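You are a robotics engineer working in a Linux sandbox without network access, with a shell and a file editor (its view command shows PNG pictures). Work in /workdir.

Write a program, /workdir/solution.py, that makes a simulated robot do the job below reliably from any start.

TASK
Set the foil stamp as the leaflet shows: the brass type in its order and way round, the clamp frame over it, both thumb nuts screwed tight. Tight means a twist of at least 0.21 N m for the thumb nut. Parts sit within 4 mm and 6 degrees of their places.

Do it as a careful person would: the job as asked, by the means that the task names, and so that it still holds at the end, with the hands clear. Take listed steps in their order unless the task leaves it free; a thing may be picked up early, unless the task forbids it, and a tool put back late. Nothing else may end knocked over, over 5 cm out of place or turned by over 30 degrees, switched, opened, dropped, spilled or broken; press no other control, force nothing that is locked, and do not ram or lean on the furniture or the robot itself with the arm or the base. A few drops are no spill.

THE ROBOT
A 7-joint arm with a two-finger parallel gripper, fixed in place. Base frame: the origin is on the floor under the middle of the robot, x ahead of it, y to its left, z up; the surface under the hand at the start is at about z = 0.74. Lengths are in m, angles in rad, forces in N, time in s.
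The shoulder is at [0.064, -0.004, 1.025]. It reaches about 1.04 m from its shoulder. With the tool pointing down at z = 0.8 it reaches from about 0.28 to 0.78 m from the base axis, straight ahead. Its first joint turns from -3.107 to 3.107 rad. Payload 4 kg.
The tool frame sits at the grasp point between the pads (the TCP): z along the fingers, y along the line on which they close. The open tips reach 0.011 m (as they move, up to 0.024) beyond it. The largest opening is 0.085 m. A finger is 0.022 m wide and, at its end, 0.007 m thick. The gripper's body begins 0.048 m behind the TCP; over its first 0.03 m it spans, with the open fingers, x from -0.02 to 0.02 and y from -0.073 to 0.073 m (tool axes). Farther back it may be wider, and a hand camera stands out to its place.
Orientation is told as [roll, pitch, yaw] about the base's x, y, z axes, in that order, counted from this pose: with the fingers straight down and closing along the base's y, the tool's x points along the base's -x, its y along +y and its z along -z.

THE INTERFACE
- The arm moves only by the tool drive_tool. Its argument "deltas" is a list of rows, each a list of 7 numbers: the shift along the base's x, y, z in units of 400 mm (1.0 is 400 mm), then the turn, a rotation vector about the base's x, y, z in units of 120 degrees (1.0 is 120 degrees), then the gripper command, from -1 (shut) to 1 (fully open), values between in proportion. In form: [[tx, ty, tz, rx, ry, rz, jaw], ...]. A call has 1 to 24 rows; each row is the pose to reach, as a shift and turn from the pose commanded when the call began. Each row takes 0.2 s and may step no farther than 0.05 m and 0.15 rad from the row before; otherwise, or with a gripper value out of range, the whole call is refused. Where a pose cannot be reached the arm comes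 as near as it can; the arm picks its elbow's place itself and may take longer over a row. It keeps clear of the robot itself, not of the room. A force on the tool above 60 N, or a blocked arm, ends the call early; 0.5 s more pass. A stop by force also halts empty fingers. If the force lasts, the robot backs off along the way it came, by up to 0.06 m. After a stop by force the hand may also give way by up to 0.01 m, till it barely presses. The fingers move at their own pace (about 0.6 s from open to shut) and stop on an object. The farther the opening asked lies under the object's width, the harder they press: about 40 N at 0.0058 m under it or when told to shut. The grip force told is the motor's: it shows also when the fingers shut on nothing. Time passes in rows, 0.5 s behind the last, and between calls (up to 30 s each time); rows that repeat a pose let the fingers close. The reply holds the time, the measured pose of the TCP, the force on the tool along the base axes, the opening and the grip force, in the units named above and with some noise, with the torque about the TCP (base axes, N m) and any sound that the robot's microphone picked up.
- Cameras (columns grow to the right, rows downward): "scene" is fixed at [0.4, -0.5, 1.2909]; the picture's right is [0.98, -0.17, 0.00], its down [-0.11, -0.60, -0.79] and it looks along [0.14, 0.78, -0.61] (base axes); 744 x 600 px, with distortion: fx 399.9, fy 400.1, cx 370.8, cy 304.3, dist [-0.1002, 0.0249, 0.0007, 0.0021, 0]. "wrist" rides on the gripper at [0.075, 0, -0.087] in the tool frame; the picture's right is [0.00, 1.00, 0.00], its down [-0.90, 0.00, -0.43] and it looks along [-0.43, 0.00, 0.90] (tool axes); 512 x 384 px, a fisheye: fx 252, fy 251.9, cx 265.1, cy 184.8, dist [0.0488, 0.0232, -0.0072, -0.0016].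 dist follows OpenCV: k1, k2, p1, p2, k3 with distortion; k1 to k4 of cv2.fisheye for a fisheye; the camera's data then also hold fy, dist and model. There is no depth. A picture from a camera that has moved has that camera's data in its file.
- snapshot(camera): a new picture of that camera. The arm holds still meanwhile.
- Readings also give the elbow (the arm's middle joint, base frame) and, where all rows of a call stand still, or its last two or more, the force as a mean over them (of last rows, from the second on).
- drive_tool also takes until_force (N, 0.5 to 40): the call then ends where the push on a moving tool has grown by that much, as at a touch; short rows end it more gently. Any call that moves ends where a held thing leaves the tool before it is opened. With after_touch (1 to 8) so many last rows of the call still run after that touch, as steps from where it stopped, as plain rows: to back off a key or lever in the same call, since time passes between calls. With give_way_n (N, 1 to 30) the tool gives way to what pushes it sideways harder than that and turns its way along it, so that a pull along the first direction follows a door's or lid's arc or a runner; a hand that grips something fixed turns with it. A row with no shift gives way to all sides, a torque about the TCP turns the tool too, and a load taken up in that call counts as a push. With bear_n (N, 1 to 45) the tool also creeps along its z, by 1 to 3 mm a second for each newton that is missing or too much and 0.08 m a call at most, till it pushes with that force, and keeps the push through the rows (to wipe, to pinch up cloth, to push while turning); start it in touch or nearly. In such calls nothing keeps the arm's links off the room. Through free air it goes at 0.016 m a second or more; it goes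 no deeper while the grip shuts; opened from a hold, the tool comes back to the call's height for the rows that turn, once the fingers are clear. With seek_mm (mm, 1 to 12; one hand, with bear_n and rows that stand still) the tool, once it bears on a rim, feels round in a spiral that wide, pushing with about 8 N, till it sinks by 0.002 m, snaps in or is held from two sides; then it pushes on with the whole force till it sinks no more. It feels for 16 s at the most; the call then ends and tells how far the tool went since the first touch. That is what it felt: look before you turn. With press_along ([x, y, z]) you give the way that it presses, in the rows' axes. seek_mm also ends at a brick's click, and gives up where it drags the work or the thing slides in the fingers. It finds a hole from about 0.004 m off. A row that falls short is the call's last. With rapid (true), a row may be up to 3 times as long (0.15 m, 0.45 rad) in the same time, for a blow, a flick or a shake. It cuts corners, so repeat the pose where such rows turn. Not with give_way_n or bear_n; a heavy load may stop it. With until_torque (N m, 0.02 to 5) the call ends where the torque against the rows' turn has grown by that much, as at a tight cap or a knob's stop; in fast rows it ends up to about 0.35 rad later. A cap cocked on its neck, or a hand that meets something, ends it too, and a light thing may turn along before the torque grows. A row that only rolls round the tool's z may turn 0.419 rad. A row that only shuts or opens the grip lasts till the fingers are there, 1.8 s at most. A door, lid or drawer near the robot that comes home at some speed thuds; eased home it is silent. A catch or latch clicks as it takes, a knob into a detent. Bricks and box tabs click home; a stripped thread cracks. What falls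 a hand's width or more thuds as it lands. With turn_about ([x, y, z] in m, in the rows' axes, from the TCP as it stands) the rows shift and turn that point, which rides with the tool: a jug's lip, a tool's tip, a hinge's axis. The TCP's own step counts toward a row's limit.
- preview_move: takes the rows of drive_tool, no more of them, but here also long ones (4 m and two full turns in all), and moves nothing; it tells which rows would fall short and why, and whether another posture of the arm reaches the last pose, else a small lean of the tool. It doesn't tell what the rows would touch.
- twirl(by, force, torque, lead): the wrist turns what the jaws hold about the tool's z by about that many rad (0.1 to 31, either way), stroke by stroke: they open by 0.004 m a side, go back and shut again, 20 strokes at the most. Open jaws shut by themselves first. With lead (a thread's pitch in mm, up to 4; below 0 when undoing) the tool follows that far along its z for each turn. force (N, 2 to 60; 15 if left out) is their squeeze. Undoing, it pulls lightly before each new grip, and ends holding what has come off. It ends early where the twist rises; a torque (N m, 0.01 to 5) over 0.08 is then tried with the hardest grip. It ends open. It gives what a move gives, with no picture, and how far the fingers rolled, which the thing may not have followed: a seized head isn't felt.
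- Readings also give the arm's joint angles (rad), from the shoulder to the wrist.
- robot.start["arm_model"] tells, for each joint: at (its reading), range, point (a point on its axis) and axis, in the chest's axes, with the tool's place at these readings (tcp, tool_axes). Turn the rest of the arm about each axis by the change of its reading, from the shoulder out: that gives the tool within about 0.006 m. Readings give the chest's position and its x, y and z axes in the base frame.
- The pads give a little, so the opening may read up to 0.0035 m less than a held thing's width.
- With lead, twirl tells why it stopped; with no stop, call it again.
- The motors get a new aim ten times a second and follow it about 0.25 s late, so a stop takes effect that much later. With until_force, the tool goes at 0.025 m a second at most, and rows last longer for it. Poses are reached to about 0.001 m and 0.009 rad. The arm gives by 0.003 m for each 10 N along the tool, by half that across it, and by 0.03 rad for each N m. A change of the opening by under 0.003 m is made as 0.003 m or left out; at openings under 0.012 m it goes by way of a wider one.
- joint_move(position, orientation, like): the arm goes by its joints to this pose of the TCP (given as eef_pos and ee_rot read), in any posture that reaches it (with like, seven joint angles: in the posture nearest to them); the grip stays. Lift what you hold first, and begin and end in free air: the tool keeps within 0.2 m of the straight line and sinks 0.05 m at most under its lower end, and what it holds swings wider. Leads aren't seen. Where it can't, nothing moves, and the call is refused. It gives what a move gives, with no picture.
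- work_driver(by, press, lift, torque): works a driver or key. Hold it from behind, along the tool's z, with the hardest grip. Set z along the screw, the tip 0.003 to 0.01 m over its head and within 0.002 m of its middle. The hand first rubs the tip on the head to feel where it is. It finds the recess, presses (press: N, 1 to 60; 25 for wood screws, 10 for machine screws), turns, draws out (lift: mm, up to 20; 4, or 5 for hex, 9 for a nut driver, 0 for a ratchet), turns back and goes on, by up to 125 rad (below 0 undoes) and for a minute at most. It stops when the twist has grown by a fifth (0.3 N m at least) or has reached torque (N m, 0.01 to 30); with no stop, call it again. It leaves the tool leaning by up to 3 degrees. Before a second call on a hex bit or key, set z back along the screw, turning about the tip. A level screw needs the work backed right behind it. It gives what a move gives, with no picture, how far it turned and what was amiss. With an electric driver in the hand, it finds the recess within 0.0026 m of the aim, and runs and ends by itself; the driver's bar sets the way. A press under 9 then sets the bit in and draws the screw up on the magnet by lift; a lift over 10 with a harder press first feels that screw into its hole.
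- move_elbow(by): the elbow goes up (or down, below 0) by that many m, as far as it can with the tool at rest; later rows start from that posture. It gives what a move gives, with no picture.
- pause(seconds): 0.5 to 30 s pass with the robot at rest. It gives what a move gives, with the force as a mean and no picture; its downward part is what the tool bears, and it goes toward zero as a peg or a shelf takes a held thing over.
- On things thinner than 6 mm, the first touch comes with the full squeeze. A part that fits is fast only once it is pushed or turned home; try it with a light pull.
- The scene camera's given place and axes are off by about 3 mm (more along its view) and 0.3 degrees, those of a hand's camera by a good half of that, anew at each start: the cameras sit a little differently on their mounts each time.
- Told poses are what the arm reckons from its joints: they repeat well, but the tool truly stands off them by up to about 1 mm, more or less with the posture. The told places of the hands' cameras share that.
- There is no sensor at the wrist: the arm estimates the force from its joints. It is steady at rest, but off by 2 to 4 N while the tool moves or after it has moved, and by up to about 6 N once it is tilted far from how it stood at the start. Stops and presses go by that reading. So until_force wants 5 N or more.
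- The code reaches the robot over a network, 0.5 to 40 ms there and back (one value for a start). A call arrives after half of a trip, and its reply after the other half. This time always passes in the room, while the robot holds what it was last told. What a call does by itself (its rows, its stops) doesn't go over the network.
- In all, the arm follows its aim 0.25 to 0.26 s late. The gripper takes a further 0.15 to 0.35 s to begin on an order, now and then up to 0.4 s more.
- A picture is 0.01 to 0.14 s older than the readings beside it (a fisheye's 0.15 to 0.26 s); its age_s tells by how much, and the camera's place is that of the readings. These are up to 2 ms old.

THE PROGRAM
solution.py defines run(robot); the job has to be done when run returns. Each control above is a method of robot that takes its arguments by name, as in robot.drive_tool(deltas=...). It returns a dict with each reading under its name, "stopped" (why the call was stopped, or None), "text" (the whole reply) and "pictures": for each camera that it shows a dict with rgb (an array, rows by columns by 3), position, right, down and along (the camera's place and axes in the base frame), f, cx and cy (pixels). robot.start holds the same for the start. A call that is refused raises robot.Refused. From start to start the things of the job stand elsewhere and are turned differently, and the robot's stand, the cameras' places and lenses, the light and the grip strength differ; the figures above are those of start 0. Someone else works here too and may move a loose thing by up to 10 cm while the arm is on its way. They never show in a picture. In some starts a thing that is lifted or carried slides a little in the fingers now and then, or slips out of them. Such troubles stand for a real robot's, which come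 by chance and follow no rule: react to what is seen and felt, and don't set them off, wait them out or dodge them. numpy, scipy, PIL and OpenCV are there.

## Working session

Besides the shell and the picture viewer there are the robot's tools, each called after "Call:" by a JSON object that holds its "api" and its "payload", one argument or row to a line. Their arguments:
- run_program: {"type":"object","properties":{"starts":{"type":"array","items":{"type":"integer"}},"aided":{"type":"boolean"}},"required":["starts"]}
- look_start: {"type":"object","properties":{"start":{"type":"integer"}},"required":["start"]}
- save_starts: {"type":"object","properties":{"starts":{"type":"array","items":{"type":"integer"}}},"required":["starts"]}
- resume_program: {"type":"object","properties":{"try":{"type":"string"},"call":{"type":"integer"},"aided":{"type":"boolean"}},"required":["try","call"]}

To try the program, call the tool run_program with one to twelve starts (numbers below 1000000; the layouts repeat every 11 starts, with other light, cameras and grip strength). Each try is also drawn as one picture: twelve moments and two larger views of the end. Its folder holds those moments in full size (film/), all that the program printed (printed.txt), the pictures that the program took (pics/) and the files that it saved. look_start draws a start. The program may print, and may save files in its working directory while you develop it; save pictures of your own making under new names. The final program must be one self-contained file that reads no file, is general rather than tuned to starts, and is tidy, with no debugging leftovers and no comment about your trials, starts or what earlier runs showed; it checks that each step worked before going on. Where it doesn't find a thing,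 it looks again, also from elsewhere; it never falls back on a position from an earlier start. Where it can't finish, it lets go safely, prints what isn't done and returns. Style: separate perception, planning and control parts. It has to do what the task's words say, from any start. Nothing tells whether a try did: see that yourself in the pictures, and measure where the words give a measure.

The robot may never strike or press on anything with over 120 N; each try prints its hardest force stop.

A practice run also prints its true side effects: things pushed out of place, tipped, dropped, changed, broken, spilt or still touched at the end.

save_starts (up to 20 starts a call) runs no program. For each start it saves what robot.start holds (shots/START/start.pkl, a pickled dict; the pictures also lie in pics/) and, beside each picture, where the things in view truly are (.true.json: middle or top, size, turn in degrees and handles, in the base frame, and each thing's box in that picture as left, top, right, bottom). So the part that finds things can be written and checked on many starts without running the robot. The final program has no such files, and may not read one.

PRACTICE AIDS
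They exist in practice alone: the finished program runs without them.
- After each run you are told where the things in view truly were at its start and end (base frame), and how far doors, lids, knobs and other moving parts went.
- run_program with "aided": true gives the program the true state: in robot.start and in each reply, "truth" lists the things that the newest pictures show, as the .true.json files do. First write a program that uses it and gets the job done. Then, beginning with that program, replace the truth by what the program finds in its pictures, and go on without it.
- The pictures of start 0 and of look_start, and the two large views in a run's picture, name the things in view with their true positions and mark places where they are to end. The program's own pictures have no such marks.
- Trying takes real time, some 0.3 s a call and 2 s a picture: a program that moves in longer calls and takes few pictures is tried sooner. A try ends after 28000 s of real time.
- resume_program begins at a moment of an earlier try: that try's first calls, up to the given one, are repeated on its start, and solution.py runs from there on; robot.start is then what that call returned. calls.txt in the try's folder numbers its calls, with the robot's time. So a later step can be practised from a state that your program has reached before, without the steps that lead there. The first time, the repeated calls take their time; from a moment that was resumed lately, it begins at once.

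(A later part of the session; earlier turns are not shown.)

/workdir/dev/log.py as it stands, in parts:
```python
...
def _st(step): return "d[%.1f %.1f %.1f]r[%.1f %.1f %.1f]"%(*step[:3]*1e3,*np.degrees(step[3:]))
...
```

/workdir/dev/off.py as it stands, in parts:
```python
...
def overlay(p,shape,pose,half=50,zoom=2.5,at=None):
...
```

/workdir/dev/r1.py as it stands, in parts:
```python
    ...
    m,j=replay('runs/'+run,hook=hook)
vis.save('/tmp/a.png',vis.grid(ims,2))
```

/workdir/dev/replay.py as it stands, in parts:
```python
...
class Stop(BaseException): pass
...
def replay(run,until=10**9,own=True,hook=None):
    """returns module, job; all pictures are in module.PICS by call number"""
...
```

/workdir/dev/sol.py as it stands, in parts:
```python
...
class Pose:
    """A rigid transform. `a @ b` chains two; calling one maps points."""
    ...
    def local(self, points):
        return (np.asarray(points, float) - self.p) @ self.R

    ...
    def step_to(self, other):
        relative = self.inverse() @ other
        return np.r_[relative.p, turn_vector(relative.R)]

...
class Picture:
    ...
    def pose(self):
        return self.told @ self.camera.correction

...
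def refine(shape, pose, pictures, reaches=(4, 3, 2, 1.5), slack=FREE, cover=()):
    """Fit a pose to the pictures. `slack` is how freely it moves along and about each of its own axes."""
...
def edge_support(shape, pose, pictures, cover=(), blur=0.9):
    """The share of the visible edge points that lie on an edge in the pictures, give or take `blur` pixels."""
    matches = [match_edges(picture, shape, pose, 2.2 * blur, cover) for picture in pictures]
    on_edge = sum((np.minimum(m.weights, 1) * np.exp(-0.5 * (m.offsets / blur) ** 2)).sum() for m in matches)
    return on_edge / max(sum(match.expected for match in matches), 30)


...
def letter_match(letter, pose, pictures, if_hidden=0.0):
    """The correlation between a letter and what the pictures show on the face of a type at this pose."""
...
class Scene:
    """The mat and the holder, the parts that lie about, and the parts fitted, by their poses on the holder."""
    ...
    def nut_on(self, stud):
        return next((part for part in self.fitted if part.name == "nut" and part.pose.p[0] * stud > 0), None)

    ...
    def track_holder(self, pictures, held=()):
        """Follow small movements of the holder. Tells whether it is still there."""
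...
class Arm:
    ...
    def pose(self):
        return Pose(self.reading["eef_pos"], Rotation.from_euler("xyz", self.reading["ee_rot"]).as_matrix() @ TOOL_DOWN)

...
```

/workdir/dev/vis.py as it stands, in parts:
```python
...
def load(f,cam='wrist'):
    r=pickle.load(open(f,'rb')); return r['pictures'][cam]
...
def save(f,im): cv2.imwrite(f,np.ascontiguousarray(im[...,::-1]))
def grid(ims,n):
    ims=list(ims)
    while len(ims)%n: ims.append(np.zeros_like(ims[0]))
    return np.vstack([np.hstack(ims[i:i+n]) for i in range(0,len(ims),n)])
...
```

Call:
{"api": "run_program", "payload": {
  "starts": [5,8,3,1,6,10],
  "aided": true
}}

```text
start 5: the program ran to its end; ended at 1163 s after 515 calls; force stops 0; side effects: none; picture: runs/016_start5/film.png
truly, at the start (base frame, m): brass heart type middle [0.597, 0.089, 0.76], turned -149.0 degrees; brass y type middle [0.626, 0.228, 0.76], turned 14.0 degrees; brass r type middle [0.612, -0.359, 0.76], turned -18.0 degrees; brass e type middle [0.55, 0.283, 0.752], turned -125.0 degrees; brass k type middle [0.736, -0.367, 0.76], turned -7.0 degrees; brass a type middle [0.727, -0.07, 0.76], turned 163.0 degrees; brass b type middle [0.719, 0.277, 0.75], turned 86.0 degrees; clamp frame middle [0.537, -0.1, 0.758], turned -90.0 degrees; thumb nut middle [0.543, -0.492, 0.746], turned 123.0 degrees; thumb nut middle [0.507, -0.44, 0.754], turned -16.0 degrees; type work board middle [0.622, -0.1, 0.748], turned -90.0 degrees; type holder middle [0.642, -0.1, 0.763], turned -90.0 degrees
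truly, at the end (base frame, m): brass heart type middle [0.642, -0.035, 0.768], turned -91.0 degrees; brass y type middle [0.641, -0.061, 0.768], turned -90.0 degrees; brass r type middle [0.642, -0.084, 0.768], turned -90.0 degrees; brass e type middle [0.642, -0.104, 0.768], turned -90.0 degrees; brass k type middle [0.641, -0.124, 0.768], turned -90.0 degrees; brass a type middle [0.641, -0.148, 0.768], turned -90.0 degrees; brass b type middle [0.641, -0.171, 0.768], turned -90.0 degrees; clamp frame middle [0.641, -0.101, 0.764], turned -90.0 degrees; thumb nut middle [0.641, -0.221, 0.772], turned -76.0 degrees; thumb nut middle [0.642, 0.019, 0.772], turned -94.0 degrees; type holder middle [0.641, -0.101, 0.763], turned -90.0 degrees; type work board middle [0.622, -0.1, 0.748], turned -90.0 degrees; foil stamp leaflet middle [0.888, -0.076, 0.873], turned -90.0 degrees
The stamp is set and both thumb nuts are tight.

start 8: the program ran to its end; ended at 1051 s after 483 calls; force stops 0; side effects: none; picture: runs/016_start8/film.png
truly, at the start (base frame, m): brass heart type middle [0.708, 0.058, 0.76], turned 147.0 degrees; brass y type middle [0.676, 0.383, 0.752], turned 125.0 degrees; brass r type middle [0.58, -0.222, 0.76], turned -40.0 degrees; brass e type middle [0.488, 0.207, 0.76], turned -174.0 degrees; brass k type middle [0.704, -0.237, 0.76], turned 89.0 degrees; brass a type middle [0.735, -0.017, 0.76], turned 145.0 degrees; brass b type middle [0.602, 0.334, 0.76], turned 106.0 degrees; clamp frame middle [0.537, 0.0, 0.758], turned -90.0 degrees; thumb nut middle [0.474, -0.374, 0.746], turned -28.0 degrees; thumb nut middle [0.361, -0.273, 0.746], turned -57.0 degrees; type holder middle [0.642, 0.0, 0.763],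 turned -90.0 degrees; type work board middle [0.622, 0.0, 0.748], turned -90.0 degrees; foil stamp leaflet middle [0.891, -0.01, 0.873], turned -88.0 degrees
truly, at the end (base frame, m): brass heart type middle [0.642, 0.065, 0.768], turned -91.0 degrees; brass y type middle [0.642, 0.039, 0.768], turned -90.0 degrees; brass r type middle [0.642, 0.016, 0.768], turned -90.0 degrees; brass e type middle [0.642, -0.003, 0.768], turned -90.0 degrees; brass k type middle [0.642, -0.023, 0.768], turned -90.0 degrees; brass a type middle [0.642, -0.047, 0.768], turned -90.0 degrees; brass b type middle [0.642, -0.07, 0.768], turned -90.0 degrees; clamp frame middle [0.641, 0.0, 0.764], turned -90.0 degrees; thumb nut middle [0.642, -0.12, 0.772], turned 133.0 degrees; thumb nut middle [0.642, 0.12, 0.772], turned -17.0 degrees; type holder middle [0.642, 0.0, 0.763], turned -90.0 degrees; type work board middle [0.622, 0.0, 0.748], turned -90.0 degrees; foil stamp leaflet middle [0.891, -0.01, 0.873], turned -88.0 degrees
The stamp is set and both thumb nuts are tight.

start 3: the program ran to its end; ended at 1322 s after 828 calls; force stops 0; side effects: none; picture: runs/016_start3/film.png
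truly, at the start (base frame, m): brass heart type middle [0.734, 0.222, 0.76], turned 178.0 degrees; brass y type middle [0.755, 0.335, 0.76], turned -18.0 degrees; brass r type middle [0.677, -0.224, 0.76], turned 94.0 degrees; brass e type middle [0.423, 0.271, 0.752], turned -104.0 degrees; brass k type middle [0.675, -0.171, 0.76], turned 24.0 degrees; brass a type middle [0.748, -0.039, 0.76], turned -13.0 degrees; brass b type middle [0.629, 0.431, 0.76], turned -179.0 degrees; clamp frame middle [0.537, 0.1, 0.758], turned -90.0 degrees; thumb nut middle [0.511, -0.075, 0.754], turned 170.0 degrees; thumb nut middle [0.468, -0.199, 0.752], turned -41.0 degrees; type work board middle [0.622, 0.1, 0.748], turned -90.0 degrees; type holder middle [0.642, 0.1, 0.763], turned -90.0 degrees
truly, at the end (base frame, m): brass heart type middle [0.734, 0.222, 0.76], turned 178.0 degrees; brass y type middle [0.755, 0.335, 0.76], turned -18.0 degrees; brass r type middle [0.643, 0.116, 0.768], turned -90.0 degrees; brass e type middle [0.642, 0.097, 0.768], turned -90.0 degrees; brass k type middle [0.641, 0.076, 0.768], turned -90.0 degrees; brass a type middle [0.643, 0.052, 0.768], turned -90.0 degrees; brass b type middle [0.642, 0.03, 0.768], turned -90.0 degrees; clamp frame middle [0.537, 0.1, 0.758], turned -90.0 degrees; thumb nut middle [0.511, -0.075, 0.754], turned 170.0 degrees; thumb nut middle [0.468, -0.199, 0.752], turned -40.0 degrees; type holder middle [0.642, 0.1, 0.763], turned -90.0 degrees; type work board middle [0.622, 0.1, 0.748], turned -90.0 degrees; foil stamp leaflet middle [0.89, 0.05, 0.873], turned -90.0 degrees
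Trouble: the arm was stopped on its way (stopped in row 9: the held thing left the tool; the commanded pose is now the measured one).
Trouble: the part 'Y' was not found or not taken up.
Trouble: the part 'Y' was not found or not taken up.
Trouble: the part 'Y' was not found or not taken up.
Trouble: the part 'Y' was not found or not taken up.
Not done: type Y is not set.
Not done: type heart is not set.
Not done: the clamp frame is not on.
Not done: a thumb nut is not tight.
Not done: a thumb nut is not tight.

start 1: the program ran to its end; ended at 1104 s after 510 calls; force stops 0; side effects: none; picture: runs/016_start1/film.png
truly, at the start (base frame, m): brass heart type middle [0.752, 0.139, 0.76], turned -81.0 degrees; brass y type middle [0.699, 0.388, 0.76], turned -142.0 degrees; brass r type middle [0.755, -0.178, 0.76], turned -55.0 degrees; brass e type middle [0.556, 0.42, 0.76], turned 126.0 degrees; brass k type middle [0.585, -0.235, 0.76], turned -44.0 degrees; brass a type middle [0.743, 0.052, 0.76], turned 13.0 degrees; brass b type middle [0.607, 0.432, 0.76], turned 123.0 degrees; clamp frame middle [0.537, 0.1, 0.758], turned -90.0 degrees; thumb nut middle [0.395, -0.084, 0.746], turned 82.0 degrees; thumb nut middle [0.495, -0.09, 0.754], turned -46.0 degrees; type work board middle [0.622, 0.1, 0.748], turned -90.0 degrees; type holder middle [0.642, 0.1, 0.763], turned -90.0 degrees
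truly, at the end (base frame, m): brass heart type middle [0.642, 0.166, 0.768], turned -90.0 degrees; brass y type middle [0.642, 0.14, 0.768], turned -90.0 degrees; brass r type middle [0.642, 0.117, 0.768], turned -90.0 degrees; brass e type middle [0.642, 0.098, 0.768], turned -90.0 degrees; brass k type middle [0.642, 0.077, 0.768], turned -90.0 degrees; brass a type middle [0.643, 0.053, 0.768], turned -90.0 degrees; brass b type middle [0.642, 0.031, 0.768], turned -90.0 degrees; clamp frame middle [0.642, 0.1, 0.764], turned -90.0 degrees; thumb nut middle [0.642, 0.221, 0.772], turned -151.0 degrees; thumb nut middle [0.642, -0.019, 0.772], turned 53.0 degrees; type holder middle [0.642, 0.101, 0.763], turned -90.0 degrees; type work board middle [0.622, 0.1, 0.748], turned -90.0 degrees; foil stamp leaflet middle [0.899, 0.097, 0.873], turned -90.0 degrees
Trouble: the fingers did not close on the part as expected.
The stamp is set and both thumb nuts are tight.

start 6: the program ran to its end; ended at 1275 s after 567 calls; force stops 0; side effects: none; picture: runs/016_start6/film.png
truly, at the start (base frame, m): brass heart type middle [0.739, 0.231, 0.76], turned 101.0 degrees; brass y type middle [0.741, 0.366, 0.76], turned -9.0 degrees; brass r type middle [0.746, -0.192, 0.76], turned 162.0 degrees; brass e type middle [0.602, 0.34, 0.76], turned -90.0 degrees; brass k type middle [0.788, -0.245, 0.76], turned -159.0 degrees; brass a type middle [0.699, -0.126, 0.76], turned 180.0 degrees; brass b type middle [0.629, 0.378, 0.76], turned 71.0 degrees; clamp frame middle [0.587, 0.05, 0.758], turned -90.0 degrees; thumb nut middle [0.62, -0.335, 0.746], turned -79.0 degrees; thumb nut middle [0.537, -0.18, 0.754], turned -135.0 degrees
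truly, at the end (base frame, m): brass heart type middle [0.691, 0.115, 0.768], turned -91.0 degrees; brass y type middle [0.69, 0.088, 0.768], turned -91.0 degrees; brass r type middle [0.69, 0.066, 0.768], turned -91.0 degrees; brass e type middle [0.69, 0.046, 0.768], turned -91.0 degrees; brass k type middle [0.689, 0.026, 0.768], turned -91.0 degrees; brass a type middle [0.689, 0.002, 0.768], turned -91.0 degrees; brass b type middle [0.689, -0.02, 0.768], turned -91.0 degrees; clamp frame middle [0.69, 0.049, 0.764], turned -91.0 degrees; thumb nut middle [0.692, 0.17, 0.772], turned 74.0 degrees; thumb nut middle [0.687, -0.07, 0.772], turned -163.0 degrees; type holder middle [0.69, 0.05, 0.763], turned -91.0 degrees; type work board middle [0.672, 0.05, 0.748], turned -90.0 degrees; foil stamp leaflet middle [0.941, 0.113, 0.873], turned -92.0 degrees
Trouble: the arm was stopped on its way (stopped in row 10: the held thing left the tool; the commanded pose is now the measured one).
Trouble: the thumb nut is not down tight.
The stamp is set and both thumb nuts are tight.

start 10: the program ran to its end; ended at 1064 s after 482 calls; force stops 0; side effects: none; picture: runs/016_start10/film.png
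truly, at the start (base frame, m): brass heart type middle [0.752, 0.117, 0.76], turned -4.0 degrees; brass y type middle [0.689, 0.32, 0.76], turned 126.0 degrees; brass r type middle [0.634, -0.227, 0.76], turned 162.0 degrees; brass e type middle [0.545, 0.168, 0.76], turned -84.0 degrees; brass k type middle [0.769, -0.283, 0.76], turned -157.0 degrees; brass a type middle [0.771, 0.062, 0.76], turned 170.0 degrees; brass b type middle [0.751, 0.242, 0.76], turned -111.0 degrees; clamp frame middle [0.587, 0.0, 0.758], turned -90.0 degrees; thumb nut middle [0.563, -0.284, 0.754], turned 140.0 degrees; thumb nut middle [0.497, -0.171, 0.746], turned -30.0 degrees
truly, at the end (base frame, m): brass heart type middle [0.692, 0.066, 0.768], turned -90.0 degrees; brass y type middle [0.692, 0.039, 0.768], turned -90.0 degrees; brass r type middle [0.692, 0.016, 0.768], turned -90.0 degrees; brass e type middle [0.692, -0.003, 0.768], turned -90.0 degrees; brass k type middle [0.692, -0.023, 0.768], turned -90.0 degrees; brass a type middle [0.692, -0.047, 0.768], turned -90.0 degrees; brass b type middle [0.692, -0.07, 0.768], turned -90.0 degrees; clamp frame middle [0.692, 0.001, 0.764], turned -90.0 degrees; thumb nut middle [0.692, 0.12, 0.772], turned -67.0 degrees; thumb nut middle [0.692, -0.12, 0.772], turned 36.0 degrees; type holder middle [0.692, 0.0, 0.763], turned -90.0 degrees; type work board middle [0.672, 0.0, 0.748], turned -90.0 degrees; foil stamp leaflet middle [0.94, 0.002, 0.873], turned -90.0 degrees
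The stamp is set and both thumb nuts are tight.
```

```bash
cd /workdir; grep -n -A32 "examine brass?(750" runs/016_start3/trace.txt | head -50 | cut -c1-220; echo; for s in 5 8 6 1; do echo "== $s"; grep -E "twirl|MISHAP|measure_nut|put_down|STOP|SOUND|cpu" runs/016_start$s/trace.txt | cut -c1-130; done
```

```text
66:[264 t=352] examine brass?(750,336) -> Y(754,336) err[-0.6  0.7  0.2] yaw-0.3 tilt0/0
67-[269 t=363] confirm Y False d[0.0 0.0 0.0]r[0.0 0.0 0.0] sup 0.85 err[-0.6  0.7  0.2] yaw-0.3 tilt0/0
68-[269 t=363] pick Y False lean 27 gap 0.0363 grip 0.1 q[0.553, 1.103, -0.188, 0.89, 0.675, 0.962, 1.869]
69-[278 t=376] examine Y?(754,336) -> Y(755,336) err[-0.5  0.8  0.2] yaw-0.4 tilt0/0
70-[283 t=386] confirm Y False d[0.0 0.0 0.0]r[0.0 0.0 0.0] sup 0.80 err[-0.5  0.8  0.2] yaw-0.4 tilt0/0
71-[283 t=386] pick Y False lean 27 gap 0.0363 grip 0.1 q[0.541, 1.11, -0.223, 0.876, 0.703, 0.983, 1.857]
72-[292 t=400] examine Y?(755,336) -> Y?(755,336) err[-0.5  0.8  0.2] yaw-0.4 tilt0/0 | frame(536,101) heart?(733,222) Y?(755,336) nut?(506,-75) nut?(462,-198)
73-[301 t=414] examine heart?(733,222) -> heart(733,223) err[-0.6  0.5  0.2] yaw0.0 tilt0/0
74-[303 t=423] joint_move  [0.531, 0.756, 0.021, 0.946, -0.01, 1.438, -0.518] None
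75-[315 t=435] search frame(536,101) heart?(735,227) Y?(754,335) nut?(508,-74)
76-[325 t=457] examine Y?(754,335) -> Y(755,336) err[-0.4  0.8  0.2] yaw-0.5 tilt0/0
77-[330 t=468] confirm Y False d[0.0 0.0 0.0]r[0.0 0.0 0.0] sup 0.86 err[-0.4  0.8  0.2] yaw-0.5 tilt0/0
78-[330 t=468] pick Y False lean 27 gap 0.0363 grip 0.0 q[0.545, 1.114, -0.22, 0.869, 0.698, 0.986, 1.859]
79-[339 t=480] examine Y?(755,336) -> Y(754,336) err[-0.6  0.7  0.2] yaw-0.6 tilt0/0
80-[344 t=491] confirm Y False d[0.0 0.0 0.0]r[0.0 0.0 0.0] sup 0.87 err[-0.6  0.7  0.2] yaw-0.6 tilt0/0
81-[344 t=491] pick Y False lean 27 gap 0.0363 grip 0.0 q[0.545, 1.117, -0.232, 0.866, 0.717, 0.997, 1.85]
82-[353 t=505] examine Y?(754,336) -> Y?(754,336) err[-0.6  0.7  0.2] yaw-0.6 tilt0/0 | frame(536,101) heart?(735,227) Y?(754,336) nut?(508,-74)
83-[362 t=518] examine heart?(735,227) -> heart(733,223) err[-0.6  0.7  0.2] yaw-0.1 tilt0/0
84-[364 t=532] joint_move  [0.852, 0.614, 0.045, 1.358, 0.183, 1.395, -2.431] None
85-[377 t=550] search frame(535,100) heart?(735,222) brass?(752,334) nut?(513,-75) nut?(462,-197)
86-[387 t=570] examine brass?(752,334) -> Y(754,336) err[-0.6  0.8  0.2] yaw-0.4 tilt0/0
87-[392 t=582] confirm Y False d[0.0 0.0 0.0]r[0.0 0.0 0.0] sup 0.87 err[-0.6  0.8  0.2] yaw-0.4 tilt0/0
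88-[392 t=582] pick Y False lean 27 gap 0.0363 grip 0.0 q[0.55, 1.112, -0.202, 0.871, 0.682, 0.983, 1.868]
89-[392 t=582] MISHAP fetch the part 'Y' was not found or not taken up
90-[401 t=594] examine Y?(754,336) -> Y(754,336) err[-0.6  0.9  0.2] yaw-0.7 tilt0/0
91-[406 t=605] confirm Y False d[0.0 0.0 0.0]r[0.0 0.0 0.0] sup 0.85 err[-0.6  0.9  0.2] yaw-0.7 tilt0/0
92-[406 t=605] pick Y False lean 27 gap 0.0355 grip 0.0 q[0.543, 1.108, -0.223, 0.885, 0.712, 0.976, 1.841]
93-[415 t=619] examine Y?(754,336) -> Y?(754,336) err[-0.6  0.9  0.2] yaw-0.7 tilt0/0 | frame(535,100) heart?(735,222) Y?(754,336) nut?(513,-75) nut?(462,-197)
94-[424 t=632] examine heart?(735,222) -> heart(734,223) err[-0.4  0.7  0.2] yaw0.1 tilt0/0
95-[426 t=638] joint_move  [0.55, 0.625, -0.044, 1.213, -0.154, 1.199, 1.035] None
96-[435 t=652] move_elbow  [0.71, 0.525, 0.541, 1.452, -0.066, 1.272, -1.77] None
97-[443 t=660] search frame(536,101) brass?(750,336) heart?(733,223) nut?(510,-76) nut?(462,-198)
98:[453 t=681] examine brass?(750,336) -> Y(754,336) err[-0.7  0.7  0.2] yaw-0.1 tilt0/0
99-[456 t=686] confirm Y False d[0.0 0.0 0.0]r[0.0 0.0 0.0] sup 0.86 err[-0.7  0.7  0.2] yaw-0.1 tilt0/0
100-[456 t=686] pick Y False lean 27 gap 0.0363 grip 0.1 q[0.559, 1.108, -0.178, 0.878, 0.66, 0.97, 1.881]
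101-[465 t=699] examine Y?(754,336) -> Y(754,336) err[-0.6  0.8  0.2] yaw-0.4 tilt0/0
102-[470 t=709] confirm Y False d[0.0 0.0 0.0]r[0.0 0.0 0.0] sup 0.80 err[-0.6  0.8  0.2] yaw-0.4 tilt0/0
103-[470 t=709] pick Y False lean 27 gap 0.0363 grip 0.1 q[0.548, 1.114, -0.213, 0.869, 0.693, 0.988, 1.866]
104-[479 t=723] examine Y?(754,336) -> Y?(754,336) err[-0.6  0.8  0.2] yaw-0.4 tilt0/0 | frame(536,101) Y?(754,336) heart?(733,223) nut?(510,-76) nut?(462,-198)
105-[488 t=736] examine heart?(733,223) -> heart(734,222) err[-0.5  0.4  0.2] yaw0.3 tilt0/0
106-[490 t=745] joint_move  [0.532, 0.756, 0.019, 0.948, -0.01, 1.438, -0.517] None
107-[502 t=757] search frame(546,102) heart?(735,227) Y?(754,335) nut?(534,-18) nut?(534,223) nut?(508,-74)
108-[512 t=776] examine Y?(754,335) -> Y(754,336) err[-0.6  0.7  0.2] yaw-0.3 tilt0/0
109-[517 t=787] confirm Y False d[0.0 0.0 0.0]r[0.0 0.0 0.0] sup 0.85 err[-0.6  0.7  0.2] yaw-0.3 tilt0/0
110-[517 t=787] pick Y False lean 27 gap 0.0363 grip 0.1 q[0.546, 1.108, -0.211, 0.881, 0.7, 0.974, 1.861]
111-[526 t=800] examine Y?(754,336) -> Y(754,336) err[-0.5  0.7  0.2] yaw-0.6 tilt0/0
112-[531 t=810] confirm Y False d[0.0 0.0 0.0]r[0.0 0.0 0.0] sup 0.85 err[-0.5  0.7  0.2] yaw-0.6 tilt0/0
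113-[531 t=810] pick Y False lean 27 gap 0.0355 grip 0.1 q[0.545, 1.115, -0.225, 0.873, 0.714, 0.99, 1.847]
114-[531 t=810] MISHAP fetch the part 'Y' was not found or not taken up
115-[540 t=824] examine Y?(754,336) -> Y?(754,336) err[-0.5  0.7  0.2] yaw-0.6 tilt0/0 | frame(546,102) heart?(735,227) Y?(754,336) nut?(534,-18) nut?(534,223) nut?(508,-74)

== 5
[72 t=113] put_down at [561.64 171.99 757.6 ] tilt 90
[100 t=151] put_down at [563.25 180.1  750.84] tilt 17
[203 t=290] put_down at [ 523.12 -297.23  748.  ] tilt 0
[462 t=695] twirl 13.5 0.23 -> (13.509, False) strokes 5 z 0.7962 None
[464 t=757] twirl 13.5 0.23 -> (13.509, False) strokes 5 z 0.7944 None
[466 t=826] twirl 13.5 0.23 -> (11.17, True) strokes 6 z 0.7918 the twist at the wrist rose to the torque asked for
[467 t=833] twirl 1 0.42 -> (0.995, False) strokes 1 z 0.7918 None
[468 t=849] twirl 1 0.23 -> (0.995, False) strokes 2 z 0.7917 None
[470 t=883] twirl 4 0.23 -> (1.012, True) strokes 4 z 0.7925 the twist at the wrist rose to the torque asked for
[471 t=890] twirl 1 0.42 -> (0.995, False) strokes 1 z 0.7927 None
[472 t=903] twirl 1 0.23 -> (0.035, True) strokes 2 z 0.7927 the twist at the wrist rose to the torque asked for
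[482 t=916] measure_nut True 18.69942416817499 [([0.766, 0.779], -76.0), ([0.748, 0.76], -16.0)]
[498 t=998] twirl 13.5 0.23 -> (13.509, False) strokes 6 z 0.7960 None
[500 t=1060] twirl 13.5 0.23 -> (13.265, False) strokes 5 z 0.7932 None
[502 t=1128] twirl 13.5 0.23 -> (10.996, True) strokes 6 z 0.7926 the twist at the wrist rose to the torque asked for
[503 t=1135] twirl 1 0.42 -> (0.995, False) strokes 1 z 0.7926 None
[504 t=1148] twirl 1 0.23 -> (0.017, True) strokes 2 z 0.7926 the twist at the wrist rose to the torque asked for
[514 t=1161] measure_nut True 18.54182364723285 [([0.766, 0.779], -76.0), ([0.766, 0.779], -94.0)]
[515 t=1163] cpu 24
== 8
[269 t=368] put_down at [521.5  317.55 748.  ] tilt 0
[419 t=622] twirl 13.5 0.23 -> (13.509, False) strokes 5 z 0.7980 None
[421 t=685] twirl 13.5 0.23 -> (13.439, False) strokes 5 z 0.7952 None
[423 t=752] twirl 13.5 0.23 -> (11.17, True) strokes 6 z 0.7922 the twist at the wrist rose to the torque asked for
[424 t=760] twirl 1 0.42 -> (0.995, False) strokes 1 z 0.7923 None
[425 t=772] twirl 1 0.23 -> (0.017, True) strokes 2 z 0.7926 the twist at the wrist rose to the torque asked for
[435 t=785] measure_nut True 18.87337939978045 [([0.766, 0.779], 133.0), ([0.74, 0.752], -57.0)]
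[466 t=885] twirl 13.5 0.23 -> (13.509, False) strokes 5 z 0.7978 None
[468 t=946] twirl 13.5 0.23 -> (13.09, False) strokes 5 z 0.7953 None
[470 t=1015] twirl 13.5 0.23 -> (11.449, True) strokes 6 z 0.7930 the twist at the wrist rose to the torque asked for
[471 t=1023] twirl 1 0.42 -> (0.995, False) strokes 1 z 0.7935 None
[472 t=1036] twirl 1 0.23 -> (0.035, True) strokes 2 z 0.7935 the twist at the wrist rose to the torque asked for
[482 t=1049] measure_nut True 18.64130248465662 [([0.766, 0.779], 133.0), ([0.766, 0.779], -17.0)]
[483 t=1051] cpu 20
== 6
[117 t=182] put_down at [ 612.66 -150.84  748.  ] tilt 0
[186 t=285] put_down at [ 612.66 -150.84  748.  ] tilt 0
[315 t=463] STOP drive_tool stopped in row 10: the held thing left the tool; the commanded pose is now the measured one
[315 t=463] MISHAP travel the arm was stopped on its way (stopped in row 10: the held thing left the tool; the commanded pose is n
[343 t=501] put_down at [572.12 249.11 748.  ] tilt 0
[487 t=770] twirl 13.5 0.23 -> (13.509, False) strokes 5 z 0.7968 None
[489 t=831] twirl 13.5 0.23 -> (13.265, False) strokes 5 z 0.7941 None
[491 t=898] twirl 13.5 0.23 -> (10.996, True) strokes 6 z 0.7926 the twist at the wrist rose to the torque asked for
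[492 t=911] twirl 1 0.42 -> (0.035, True) strokes 2 z 0.7926 the twist at the wrist rose to the torque asked for
[493 t=924] twirl 1 0.23 -> (0.0, True) strokes 2 z 0.7926 the twist at the wrist rose to the torque asked for
[503 t=937] measure_nut False 21.637980712734986 [([0.74, 0.752], -79.0), ([0.766, 0.779], -161.0)]
[503 t=937] MISHAP set_nut the thumb nut is not down tight
[535 t=1045] twirl 13.5 0.23 -> (13.509, False) strokes 5 z 0.7964 None
[537 t=1107] twirl 13.5 0.23 -> (12.915, False) strokes 5 z 0.7952 None
[539 t=1175] twirl 13.5 0.23 -> (11.449, True) strokes 6 z 0.7930 the twist at the wrist rose to the torque asked for
[540 t=1188] twirl 1 0.42 -> (0.035, True) strokes 2 z 0.7930 the twist at the wrist rose to the torque asked for
[541 t=1201] twirl 1 0.23 -> (0.0, True) strokes 2 z 0.7931 the twist at the wrist rose to the torque asked for
[551 t=1214] measure_nut True 18.731955305074983 [([0.766, 0.779], 74.0), ([0.766, 0.779], -161.0)]
[554 t=1230] twirl 13.5 0.23 -> (0.0, True) strokes 2 z 0.7950 the twist at the wrist rose to the torque asked for
[555 t=1247] twirl 1 0.42 -> (0.995, False) strokes 2 z 0.7950 None
[556 t=1259] twirl 1 0.23 -> (0.0, True) strokes 2 z 0.7950 the twist at the wrist rose to the torque asked for
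[566 t=1272] measure_nut True 18.649568674300436 [([0.766, 0.779], 74.0), ([0.766, 0.779], -163.0)]
[567 t=1274] cpu 24
== 1
[261 t=358] put_down at [522.05 318.2  748.  ] tilt 0
[354 t=487] MISHAP pick the fingers did not close on the part as expected
[446 t=662] twirl 13.5 0.23 -> (13.509, False) strokes 5 z 0.7966 None
[448 t=723] twirl 13.5 0.23 -> (13.439, False) strokes 5 z 0.7941 None
[450 t=791] twirl 13.5 0.23 -> (10.996, True) strokes 6 z 0.7920 the twist at the wrist rose to the torque asked for
[451 t=807] twirl 1 0.42 -> (0.768, True) strokes 2 z 0.7924 the twist at the wrist rose to the torque asked for
[452 t=820] twirl 1 0.23 -> (0.017, True) strokes 2 z 0.7925 the twist at the wrist rose to the torque asked for
[462 t=833] measure_nut True 18.692184405769027 [([0.74, 0.752], 82.0), ([0.766, 0.779], 53.0)]
[493 t=938] twirl 13.5 0.23 -> (13.509, False) strokes 5 z 0.7980 None
[495 t=999] twirl 13.5 0.23 -> (12.915, False) strokes 5 z 0.7949 None
[497 t=1067] twirl 13.5 0.23 -> (11.449, True) strokes 6 z 0.7918 the twist at the wrist rose to the torque asked for
[498 t=1075] twirl 1 0.42 -> (0.995, False) strokes 1 z 0.7918 None
[499 t=1088] twirl 1 0.23 -> (0.035, True) strokes 2 z 0.7919 the twist at the wrist rose to the torque asked for
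[509 t=1102] measure_nut True 18.74063211279968 [([0.766, 0.779], -151.0), ([0.766, 0.779], 53.0)]
[510 t=1104] cpu 20
```

```bash
cd /workdir && grep -B6 -A6 "MISHAP" runs/016_start1/trace.txt | cut -c1-200; echo; grep -B5 -A9 "MISHAP travel" runs/016_start6/trace.txt | cut -c1-200;  echo; grep -B4 -A5 "MISHAP travel" runs/016_start3/trace.txt | cut -c1-200; grep -E "track_holder" runs/016_start6/trace.txt | tail -8; cat > dev/r4.py <<'EOF'
from replay import *
import vis,off
np.set_printoptions(suppress=True,precision=2,linewidth=200)
ims=[]
def hook(m):
    f=m.Scene.confirm
    def g(s,t,pic):
        r=f(s,t,pic)
        if not r:
            print(m.letter_match(t.name,t.pose,[pic],9)); ims.append(off.overlay(pic,t.shape,t.pose,half=60,zoom=2.5)); 
            ims.append(cv2.resize(pic.rgb.astype(np.uint8),(300,300)))
        return r
    m.Scene.confirm=g
m,j=replay('runs/016_start3',hook=hook,until=270)
ims.append(ims[0]*0)
def hook(m):
    f=m.Scene.measure_nut
    def g(s,stud,pictures):
        for z in np.arange(m.NUT_SEAT,m.STUD_TOP,.003):
            p=m.refine(m.NUT,s.holder.pose@m.Pose((stud,0,z)),pictures,(4,3,2,1.5),m.LEVEL); print(z,s.holder.pose.local(p.p)*1e3,m.edge_support(m.NUT,p,pictures))
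        r=f(s,stud,pictures)
        for pic in pictures: ims.append(off.overlay(pic,m.NUT,s.holder.pose@s.nut_on(stud).pose,half=50,zoom=3))
        old=s.holder.pose; s.track_holder(pictures); print(m._st(old.step_to(s.holder.pose)))
        raise Stop('x')
    m.Scene.measure_nut=g
m,j=replay('runs/016_start6',hook=hook)
vis.save('/tmp/a.png',vis.grid(ims,3))
EOF
./py dev/r4.py
```

```text
[345 t=472] measure_fitted K True [0.08 0.46]
[345 t=472] measure_fitted E True [-0.55  0.36]
[345 t=472] measure_fitted R True [0.07 0.32]
[345 t=472] measure_fitted Y True [-0.08  0.25]
[345 t=472] measure_fitted heart True [0.16 0.57]
[349 t=480] confirm frame True d[0.0 0.6 0.0]r[0.0 0.0 -0.1] sup 0.63 err[-49.7 -40.9   5.1] yaw-0.1 tilt0/0
[354 t=487] MISHAP pick the fingers did not close on the part as expected
[361 t=498] track_holder True d[-0.1 0.0 0.0]r[0.0 -0.0 -0.1] sup 0.90
[361 t=498] measure_fitted B True [-0.38  0.53]
[361 t=498] measure_fitted A True [0.22 0.75]
[361 t=498] measure_fitted K True [-0.07  0.53]
[361 t=498] measure_fitted E True [-0.07  0.42]
[361 t=498] measure_fitted R True [-0.03  0.4 ]

[303 t=443] examine Y?(744,365) -> Y(741,366) err[ 0.5 -0.2  0.2] yaw-0.0 tilt0/0
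[308 t=455] confirm Y True d[0.4 0.0 -0.0]r[0.0 -0.0 -0.0] sup 0.91 err[ 0.9 -0.2  0.2] yaw-0.0 tilt0/0
[313 t=460] look_in_hand Y d[0.3 0.0 -0.0]r[0.0 -0.0 -0.1] free d[0.3 0.0 -0.1]r[0.0 -0.1 -0.0] bias d[0.4 0.0 -0.0]r[0.0 -1.0 0.1] sup 0.89 err[ 0.6 -0.2  0.9] yaw-0.2 tilt0/0
[314 t=461] pick Y True lean 18 gap 0.0239 grip 35.0 q[0.497, 1.241, -0.326, 0.609, 0.576, 1.129, 2.208]
[315 t=463] STOP drive_tool stopped in row 10: the held thing left the tool; the commanded pose is now the measured one
[315 t=463] MISHAP travel the arm was stopped on its way (stopped in row 10: the held thing left the tool; the commanded pose is now the measured one)
[326 t=478] examine Y?(708,345) -> GONE err[-19.1 -10.7   0.3] yaw31.0 tilt0/0 | frame(587,50) heart?(739,230) nut?(538,-181) nut?(620,-337) Y(727,356)
[330 t=486] confirm Y True d[-0.1 0.1 0.0]r[0.0 -0.0 0.4] sup 0.79 err[0.3 0.1 0.3] yaw0.2 tilt0/0
[335 t=491] look_in_hand Y d[0.1 0.1 0.0]r[0.0 -0.0 0.1] free d[0.0 0.0 0.1]r[0.0 -0.0 0.0] bias d[-0.0 0.3 0.3]r[0.7 0.0 -0.1] sup 0.86 err[0.7 0.  0.2] yaw0.2 tilt0/0
[336 t=492] pick Y True lean 18 gap 0.0239 grip 36.2 q[0.351, 1.121, -0.229, 0.885, 0.098, 0.862, 0.401]
[339 t=496] look_in_hand Y d[-0.0 0.0 0.0]r[0.0 -0.0 -0.1] free d[-0.0 -0.2 -0.2]r[-0.3 -0.0 -0.0] bias d[0.0 0.3 0.3]r[0.7 0.0 0.0] sup 0.94 err[ 0.2 -0.4  0.9] yaw-0.1 tilt0/0
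[341 t=499] lower 0.0 d[-0.0 -0.3 -0.0]r[-0.2 0.1 0.0] F[-1.0, 0.6, 0.7]
[343 t=501] put_down at [572.12 249.11 748.  ] tilt 0
[352 t=514] examine Y?(572,249) -> Y(573,249) err[ 0.8 -0.8  0.3] yaw-0.2 tilt0/0
[355 t=518] confirm Y True d[-0.1 -0.0 0.0]r[0.0 0.0 -0.2] sup 0.91 err[ 0.7 -0.9  0.3] yaw-0.4 tilt0/0

[95 t=137] confirm A True d[-0.1 -0.2 0.0]r[0.0 0.0 0.0] sup 0.85 err[-0.6  0.9  0.2] yaw0.2 tilt0/0
[100 t=142] look_in_hand A d[-0.0 0.2 0.0]r[-0.0 0.0 -0.3] free d[0.0 -0.0 0.1]r[-0.0 0.1 -0.0] bias d[-0.1 -0.1 0.7]r[-0.1 1.6 0.2] sup 0.82 err[-0.1  1.   0.4] yaw0.1 tilt0/0
[101 t=143] pick A True lean 0 gap 0.0241 grip 38.8 q[-0.094, 1.169, -0.119, 0.693, 0.108, 1.281, -0.206]
[102 t=145] STOP drive_tool stopped in row 9: the held thing left the tool; the commanded pose is now the measured one
[102 t=145] MISHAP travel the arm was stopped on its way (stopped in row 9: the held thing left the tool; the commanded pose is now the measured one)
[113 t=159] examine A?(689,13) -> GONE err[-20.9  18.    0.3] yaw27.2 tilt0/0 | frame(536,101) heart?(733,222) brass?(750,336) K?(673,-170) E?(423,272) R?(674,-224) nut?(506,-75) nut?(462,-198) A(710,
[117 t=166] confirm A True d[-0.2 -0.2 0.0]r[-0.0 0.0 -0.2] sup 0.88 err[-0.5  1.2  0.2] yaw-0.3 tilt0/0
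[122 t=171] look_in_hand A d[0.2 0.1 0.0]r[-0.0 0.0 -0.1] free d[0.0 -0.0 0.1]r[-0.0 0.1 -0.0] bias d[-0.1 -0.0 0.7]r[-0.0 1.9 0.1] sup 0.77 err[-0.3  0.9  0.4] yaw-0.4 tilt0/0
[123 t=172] pick A True lean 0 gap 0.0241 grip 38.6 q[-0.026, 1.052, -0.052, 0.955, 0.056, 1.136, -0.726]
[126 t=176] look_in_hand A d[0.1 -0.0 -0.0]r[0.0 0.0 0.1] free d[-0.4 -0.0 -0.8]r[0.0 -0.5 0.0] bias d[-0.2 0.0 0.7]r[-0.0 1.9 -0.1] sup 0.88 err[-0.6  0.2  0.3] yaw0.4 tilt0/1
[404 t=585] track_holder True d[-0.4 -0.0 0.0]r[0.0 0.0 -0.2] sup 0.85
[408 t=590] track_holder True d[-0.1 -0.1 0.0]r[-0.0 0.0 0.1] sup 0.92
[417 t=602] track_holder True d[0.1 -0.2 -0.0]r[0.0 0.0 -0.2] sup 0.94
[425 t=618] track_holder True d[-0.0 0.4 0.0]r[0.0 -0.0 0.1] sup 0.85
[438 t=635] track_holder True d[0.0 -0.1 0.0]r[0.0 -0.0 0.3] sup 0.97
[456 t=660] track_holder True d[0.0 0.1 0.0]r[-0.0 -0.0 -0.1] sup 0.91
[480 t=695] track_holder True d[0.0 0.3 0.0]r[-0.0 -0.0 -0.0] sup 0.96
[529 t=976] track_holder True d[-0.0 -2.7 0.0]r[-0.0 0.0 -0.8] sup 0.95
Trouble: the arm was stopped on its way (stopped in row 9: the held thing left the tool; the commanded pose is now the measured one).
0.5301608890725641
Trouble: the arm was stopped on its way (stopped in row 10: the held thing left the tool; the commanded pose is now the measured one).
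0.0184 [119.87  -1.09  18.41] 0.33451872702311164
0.0214 [120.03  -2.08  21.64] 0.48927017328216615
0.024399999999999998 [120.16  -0.91  23.86] 0.43976577472304806
0.027399999999999997 [120.45   0.93  27.58] 0.4151143301483117
d[-0.2 0.7 0.0]r[0.0 -0.0 0.4]
```

View /tmp/a.png

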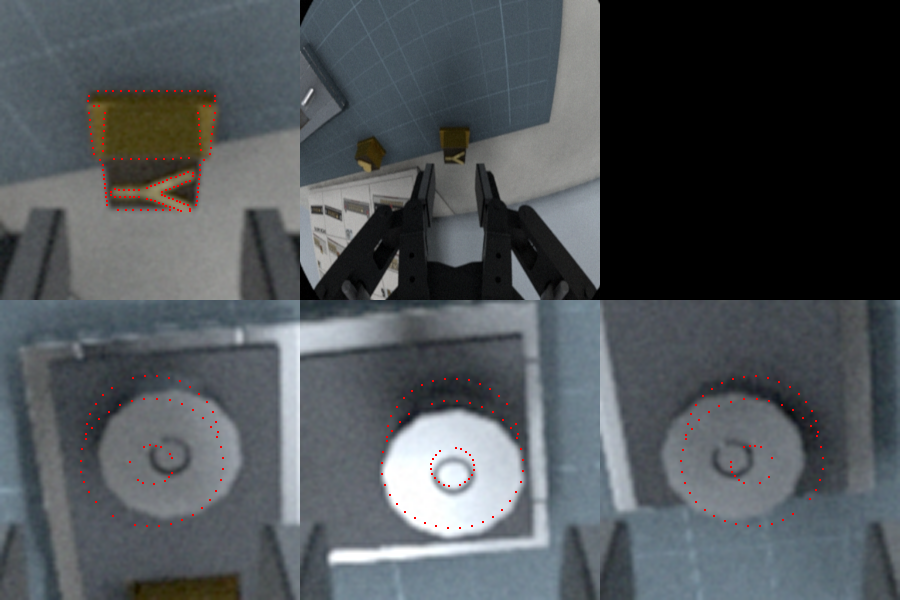

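```bash
cd /workdir && cat > dev/r3.py <<'EOF'
import pickle,sys
for run in sys.argv[1:]:
    log=pickle.load(open(f'runs/{run}/log.pkl','rb'))
    print(run)
    idx=[i for i,x in enumerate(log) if x[0]=='twirl']
    for i,(n,k,r) in enumerate(log):
        if i in idx or i+1 in idx: print('  ',i,n,k.get('by'),[round(1000*x,1) for x in r['eef_pos']],r['ee_rot'],r['force'],r['joint angles'])
EOF
./py dev/r3.py 016_start6 016_start10 016_start1 | cut -c1-200; sed -n 1,3p runs/016_start1/trace.txt >/dev/null; grep -A12 "^\[361.*heart" runs/016_start1/trace.txt | cut -c1-200
```

```text
016_start6
   486 drive_tool None [688.4, -70.6, 798.6] [0.009, -0.002, -1.576] [1.1, -1.0, 5.4] [-0.208, 1.007, -0.216, 1.061, 0.208, 1.086, 1.559]
   487 twirl 13.5 [688.1, -69.9, 796.8] [-0.009, -0.014, 0.635] [-2.4, 1.3, 1.1] [0.136, 1.031, 0.578, 1.1, -0.548, 1.136, -2.077]
   488 drive_tool None [691.6, -70.6, 797.4] [0.0, -0.003, 0.635] [-1.7, 1.3, 0.4] [0.127, 1.049, 0.579, 1.058, -0.545, 1.171, -2.089]
   489 twirl 13.5 [688.2, -70.0, 794.1] [0.009, 0.004, -0.07] [-0.9, 1.2, 0.1] [0.164, 1.07, 0.679, 1.07, -0.642, 1.199, -2.738]
   490 drive_tool None [692.0, -70.3, 794.5] [0.002, -0.001, -0.07] [-2.0, 0.2, 0.2] [0.168, 1.075, 0.682, 1.058, -0.641, 1.199, -2.747]
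   491 twirl 13.5 [688.2, -69.6, 792.6] [0.003, 0.004, 2.276] [-0.6, 1.3, 0.1] [-0.033, 1.005, 0.176, 1.065, -0.162, 1.086, -0.66]
   492 twirl 1 [688.2, -69.5, 792.6] [0.003, 0.004, 2.198] [-1.9, 0.8, 0.4] [-0.026, 1.005, 0.194, 1.065, -0.18, 1.087, -0.728]
   493 twirl 1 [688.3, -69.7, 792.6] [0.002, 0.002, 2.173] [-1.4, 1.6, -1.7] [-0.024, 1.005, 0.199, 1.066, -0.187, 1.086, -0.749]
   534 drive_tool None [691.9, 170.8, 798.5] [0.003, -0.002, 1.552] [-0.9, 1.4, 1.2] [0.408, 1.072, 0.391, 0.927, -0.368, 1.204, -1.665]
   535 twirl 13.5 [692.4, 169.7, 796.4] [0.009, -0.01, 0.615] [-0.2, 3.0, 0.1] [0.456, 1.084, 0.525, 0.951, -0.506, 1.208, -2.527]
   536 drive_tool None [692.5, 169.8, 796.4] [-0.001, -0.002, 0.616] [-1.1, 2.4, 0.1] [0.463, 1.089, 0.532, 0.942, -0.499, 1.216, -2.536]
   537 twirl 13.5 [692.5, 169.5, 795.2] [0.007, 0.008, 0.269] [-3.9, 0.1, 1.5] [0.469, 1.107, 0.579, 0.923, -0.548, 1.248, -2.861]
   538 drive_tool None [692.4, 169.7, 794.2] [0.002, -0.003, 0.269] [-2.4, -0.5, 1.3] [0.478, 1.098, 0.581, 0.948, -0.548, 1.223, -2.857]
   539 twirl 13.5 [692.2, 169.4, 793.0] [0.007, 0.005, 2.227] [0.0, 1.9, 0.4] [0.337, 1.066, 0.192, 0.923, -0.175, 1.171, -1.089]
   540 twirl 1 [691.9, 169.8, 793.0] [0.005, 0.003, 2.079] [-0.9, 2.9, 0.4] [0.347, 1.065, 0.222, 0.929, -0.206, 1.169, -1.22]
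   541 twirl 1 [691.7, 170.3, 793.1] [0.004, 0.002, 2.076] [-0.8, 1.2, -0.3] [0.347, 1.065, 0.222, 0.93, -0.208, 1.169, -1.222]
   553 drive_tool None [688.1, -69.5, 794.8] [-0.002, 0.002, -1.585] [-1.2, 0.8, 0.9] [-0.253, 1.031, -0.332, 1.047, 0.316, 1.11, 1.489]
   554 twirl 13.5 [688.3, -69.7, 795.0] [0.002, 0.0, -1.588] [-0.8, 2.6, 0.3] [-0.253, 1.03, -0.332, 1.051, 0.316, 1.107, 1.485]
   555 twirl 1 [688.0, -69.5, 795.0] [0.003, 0.002, -2.115] [-1.0, 1.9, -0.1] [-0.202, 1.012, -0.211, 1.059, 0.202, 1.087, 1.021]
   556 twirl 1 [688.2, -69.6, 795.0] [0.005, 0.0, -2.107] [-0.1, 1.6, 0.8] [-0.202, 1.011, -0.211, 1.061, 0.206, 1.084, 1.026]
016_start10
   418 drive_tool None [691.4, -120.0, 799.6] [0.002, 0.0, -1.571] [-0.2, -0.8, 0.8] [-0.377, 1.075, -0.48, 0.981, 0.456, 1.175, 1.518]
   419 twirl 13.5 [691.3, -120.0, 797.7] [-0.005, 0.002, 0.642] [-0.8, 0.9, 0.1] [0.009, 1.049, 0.483, 1.014, -0.447, 1.169, -2.068]
   420 drive_tool None [691.3, -119.9, 796.8] [-0.005, 0.004, 0.642] [-0.6, 1.1, 0.5] [0.009, 1.051, 0.482, 1.014, -0.447, 1.168, -2.068]
   421 twirl 13.5 [692.0, -119.8, 794.1] [-0.005, 0.0, -0.234] [-0.6, 1.6, 0.6] [0.08, 1.093, 0.677, 1.012, -0.628, 1.22, -2.857]
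   422 drive_tool None [691.6, -119.8, 794.0] [0.001, -0.005, -0.234] [-0.7, 1.6, 0.0] [0.079, 1.087, 0.674, 1.025, -0.632, 1.21, -2.848]
   423 twirl 13.5 [691.3, -119.5, 793.0] [0.0, 0.002, 2.176] [-0.4, 0.1, -0.1] [-0.117, 1.028, 0.175, 1.007, -0.166, 1.117, -0.686]
   424 twirl 1 [691.3, -119.6, 793.2] [-0.002, 0.0, 1.948] [-0.1, 0.6, 0.6] [-0.096, 1.031, 0.225, 1.007, -0.215, 1.122, -0.887]
   425 twirl 1 [691.4, -119.8, 793.2] [0.0, 0.0, 1.921] [0.2, 0.0, -0.1] [-0.094, 1.031, 0.232, 1.005, -0.22, 1.126, -0.909]
   464 drive_tool None [691.6, 121.0, 800.0] [-0.002, 0.002, 1.569] [-1.0, 0.5, 0.9] [0.347, 1.037, 0.391, 1.004, -0.365, 1.161, -1.562]
   465 twirl 13.5 [691.7, 120.4, 798.5] [-0.009, -0.009, 0.635] [0.2, 1.0, -0.4] [0.414, 1.054, 0.552, 1.028, -0.513, 1.171, -2.414]
   466 drive_tool None [692.0, 120.6, 795.9] [0.0, 0.0, 0.635] [-0.2, 1.3, 0.2] [0.407, 1.065, 0.55, 1.007, -0.515, 1.19, -2.417]
   467 twirl 13.5 [691.7, 120.3, 793.9] [0.002, -0.009, 0.281] [-1.0, 1.2, 0.2] [0.431, 1.072, 0.606, 1.028, -0.572, 1.183, -2.737]
   468 drive_tool None [691.9, 120.6, 794.6] [-0.002, 0.0, 0.281] [-1.2, 1.1, 0.0] [0.429, 1.077, 0.607, 1.012, -0.569, 1.201, -2.744]
   469 twirl 13.5 [691.4, 120.6, 792.9] [0.006, -0.012, 2.379] [0.1, -0.3, 0.0] [0.246, 1.038, 0.157, 0.983, -0.157, 1.143, -0.862]
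   470 twirl 1 [691.3, 120.8, 792.9] [0.004, -0.014, 2.223] [0.5, 0.6, 0.4] [0.258, 1.037, 0.188, 0.99, -0.19, 1.14, -0.997]
   471 twirl 1 [691.3, 120.8, 792.8] [0.002, -0.014, 2.222] [-0.2, 0.1, 0.8] [0.258, 1.037, 0.188, 0.99, -0.192, 1.138, -0.998]
016_start1
   445 drive_tool None [641.6, -19.5, 799.3] [-0.005, 0.0, -1.571] [1.4, -1.2, 1.7] [-0.182, 0.913, -0.286, 1.29, 0.272, 0.981, 1.419]
   446 twirl 13.5 [641.7, -19.2, 796.6] [0.005, 0.002, 0.632] [-1.5, 0.1, -0.1] [0.279, 0.956, 0.63, 1.314, -0.586, 1.059, -2.077]
   447 drive_tool None [641.6, -18.9, 796.6] [-0.004, -0.001, 0.632] [-0.6, 0.1, 0.0] [0.286, 0.953, 0.632, 1.326, -0.586, 1.047, -2.075]
   448 twirl 13.5 [642.1, -19.7, 794.1] [-0.007, 0.013, -0.236] [0.3, -1.0, -0.1] [0.353, 1.012, 0.796, 1.307, -0.726, 1.131, -2.862]
   449 drive_tool None [642.2, -19.4, 794.6] [0.002, -0.005, -0.236] [0.0, -2.2, 0.1] [0.354, 1.0, 0.792, 1.332, -0.737, 1.103, -2.847]
   450 twirl 13.5 [641.5, -19.6, 792.0] [-0.006, 0.002, 2.276] [-0.7, -2.4, 1.4] [0.065, 0.895, 0.195, 1.321, -0.192, 0.939, -0.695]
   451 twirl 1 [641.4, -19.3, 792.4] [-0.004, -0.004, 2.163] [0.3, 1.0, 3.0] [0.079, 0.897, 0.223, 1.318, -0.222, 0.949, -0.787]
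   452 twirl 1 [641.4, -19.4, 792.5] [-0.002, -0.003, 2.145] [1.5, -1.1, 1.6] [0.082, 0.899, 0.229, 1.314, -0.225, 0.953, -0.803]
   492 drive_tool None [641.8, 221.3, 799.8] [0.003, -0.005, 1.567] [0.4, 0.2, 2.8] [0.539, 0.993, 0.407, 1.115, -0.386, 1.107, -1.703]
   493 twirl 13.5 [641.8, 220.6, 798.0] [-0.007, -0.005, 0.623] [0.2, -1.9, 1.2] [0.627, 1.019, 0.592, 1.136, -0.546, 1.129, -2.555]
   494 drive_tool None [641.8, 220.4, 796.8] [0.002, -0.002, 0.623] [0.7, -1.8, 1.0] [0.62, 1.023, 0.586, 1.127, -0.55, 1.138, -2.553]
   495 twirl 13.5 [641.5, 220.7, 794.9] [-0.002, -0.005, 0.275] [-2.2, 0.1, 0.2] [0.649, 1.037, 0.654, 1.138, -0.609, 1.145, -2.868]
   496 drive_tool None [641.3, 220.7, 793.7] [-0.002, -0.005, 0.275] [-2.2, -0.3, 0.3] [0.649, 1.038, 0.653, 1.14, -0.611, 1.143, -2.866]
   497 twirl 13.5 [641.5, 220.7, 791.8] [0.003, 0.005, 2.368] [1.2, -1.1, 0.6] [0.447, 0.983, 0.185, 1.117, -0.171, 1.056, -1.033]
   498 twirl 1 [641.2, 221.0, 791.8] [-0.002, 0.004, 1.372] [-0.1, -0.8, 1.5] [0.55, 1.002, 0.415, 1.124, -0.389, 1.089, -1.899]
   499 twirl 1 [641.3, 221.0, 791.9] [0.0, 0.004, 1.258] [1.2, 1.1, 1.5] [0.559, 1.007, 0.44, 1.124, -0.412, 1.096, -1.998]
[361 t=498] measure_fitted heart True [0.26 0.59]
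[370 t=510] examine frame?(487,59) -> frame(540,92) err[-0.4 -0.6  0.6] yaw-0.5 tilt0/0
[373 t=514] confirm frame True d[-0.2 0.3 -0.0]r[0.0 0.0 -0.0] sup 0.79 err[-0.7 -0.7  0.6] yaw-0.5 tilt0/0
[378 t=520] look_in_hand frame d[0.3 0.3 -0.0]r[-0.0 0.0 0.2] free d[-0.0 0.0 -0.1]r[-0.0 0.0 0.0] bias d[-0.0 -0.1 -0.5]r[-0.0 0.5 -0.1] sup 0.72 err[-0.5 -0.3 -0.4] yaw-0.4 tilt0/0
[379 t=521] pick frame True lean 0 gap 0.0479 grip 29.8 q[0.534, 0.791, 0.552, 1.709, -0.545, 0.798, -1.676]
[382 t=524] look_in_hand frame d[0.6 -0.2 0.0]r[-0.0 0.0 -0.1] free d[0.7 -0.1 0.1]r[-0.0 0.2 -0.0] bias d[-0.6 0.1 -0.5]r[-0.0 0.5 0.1] sup 0.75 err[-0.5  0.8 -0.5] yaw-0.4 tilt0/0
[382 t=524] track_holder True d[0.0 -0.3 -0.0]r[-0.0 0.0 0.1] sup 0.95
[385 t=526] look_in_hand frame d[-0.1 0.1 -0.0]r[-0.0 -0.0 -0.0] free d[0.4 0.0 -0.4]r[-0.0 -0.1 -0.0] bias d[-0.5 0.1 -0.5]r[-0.0 0.5 0.1] sup 0.67 err[-0.5  0.6 -0.5] yaw0.2 tilt0/0
[391 t=536] lower -0.1 d[-0.0 -0.5 0.1]r[-0.1 -0.1 -0.2] F[0.4, -1.6, 1.0]
[400 t=548] track_holder True d[0.0 0.4 0.0]r[-0.0 0.0 -0.1] sup 0.95
[400 t=548] measure_fitted frame True [0.3  0.65]
[409 t=561] examine nut?(533,-19) -> GONE err[38.1 71.1  0.2] yaw0.0 tilt0/0 | nut?(533,219) nut?(494,-90) nut?(396,-86) nut?(420,-84)
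[418 t=573] examine nut?(533,219) -> GONE err[ 38.  309.5   0.2] yaw0.0 tilt0/0 | nut?(494,-90) nut?(396,-86) nut?(420,-84)
```

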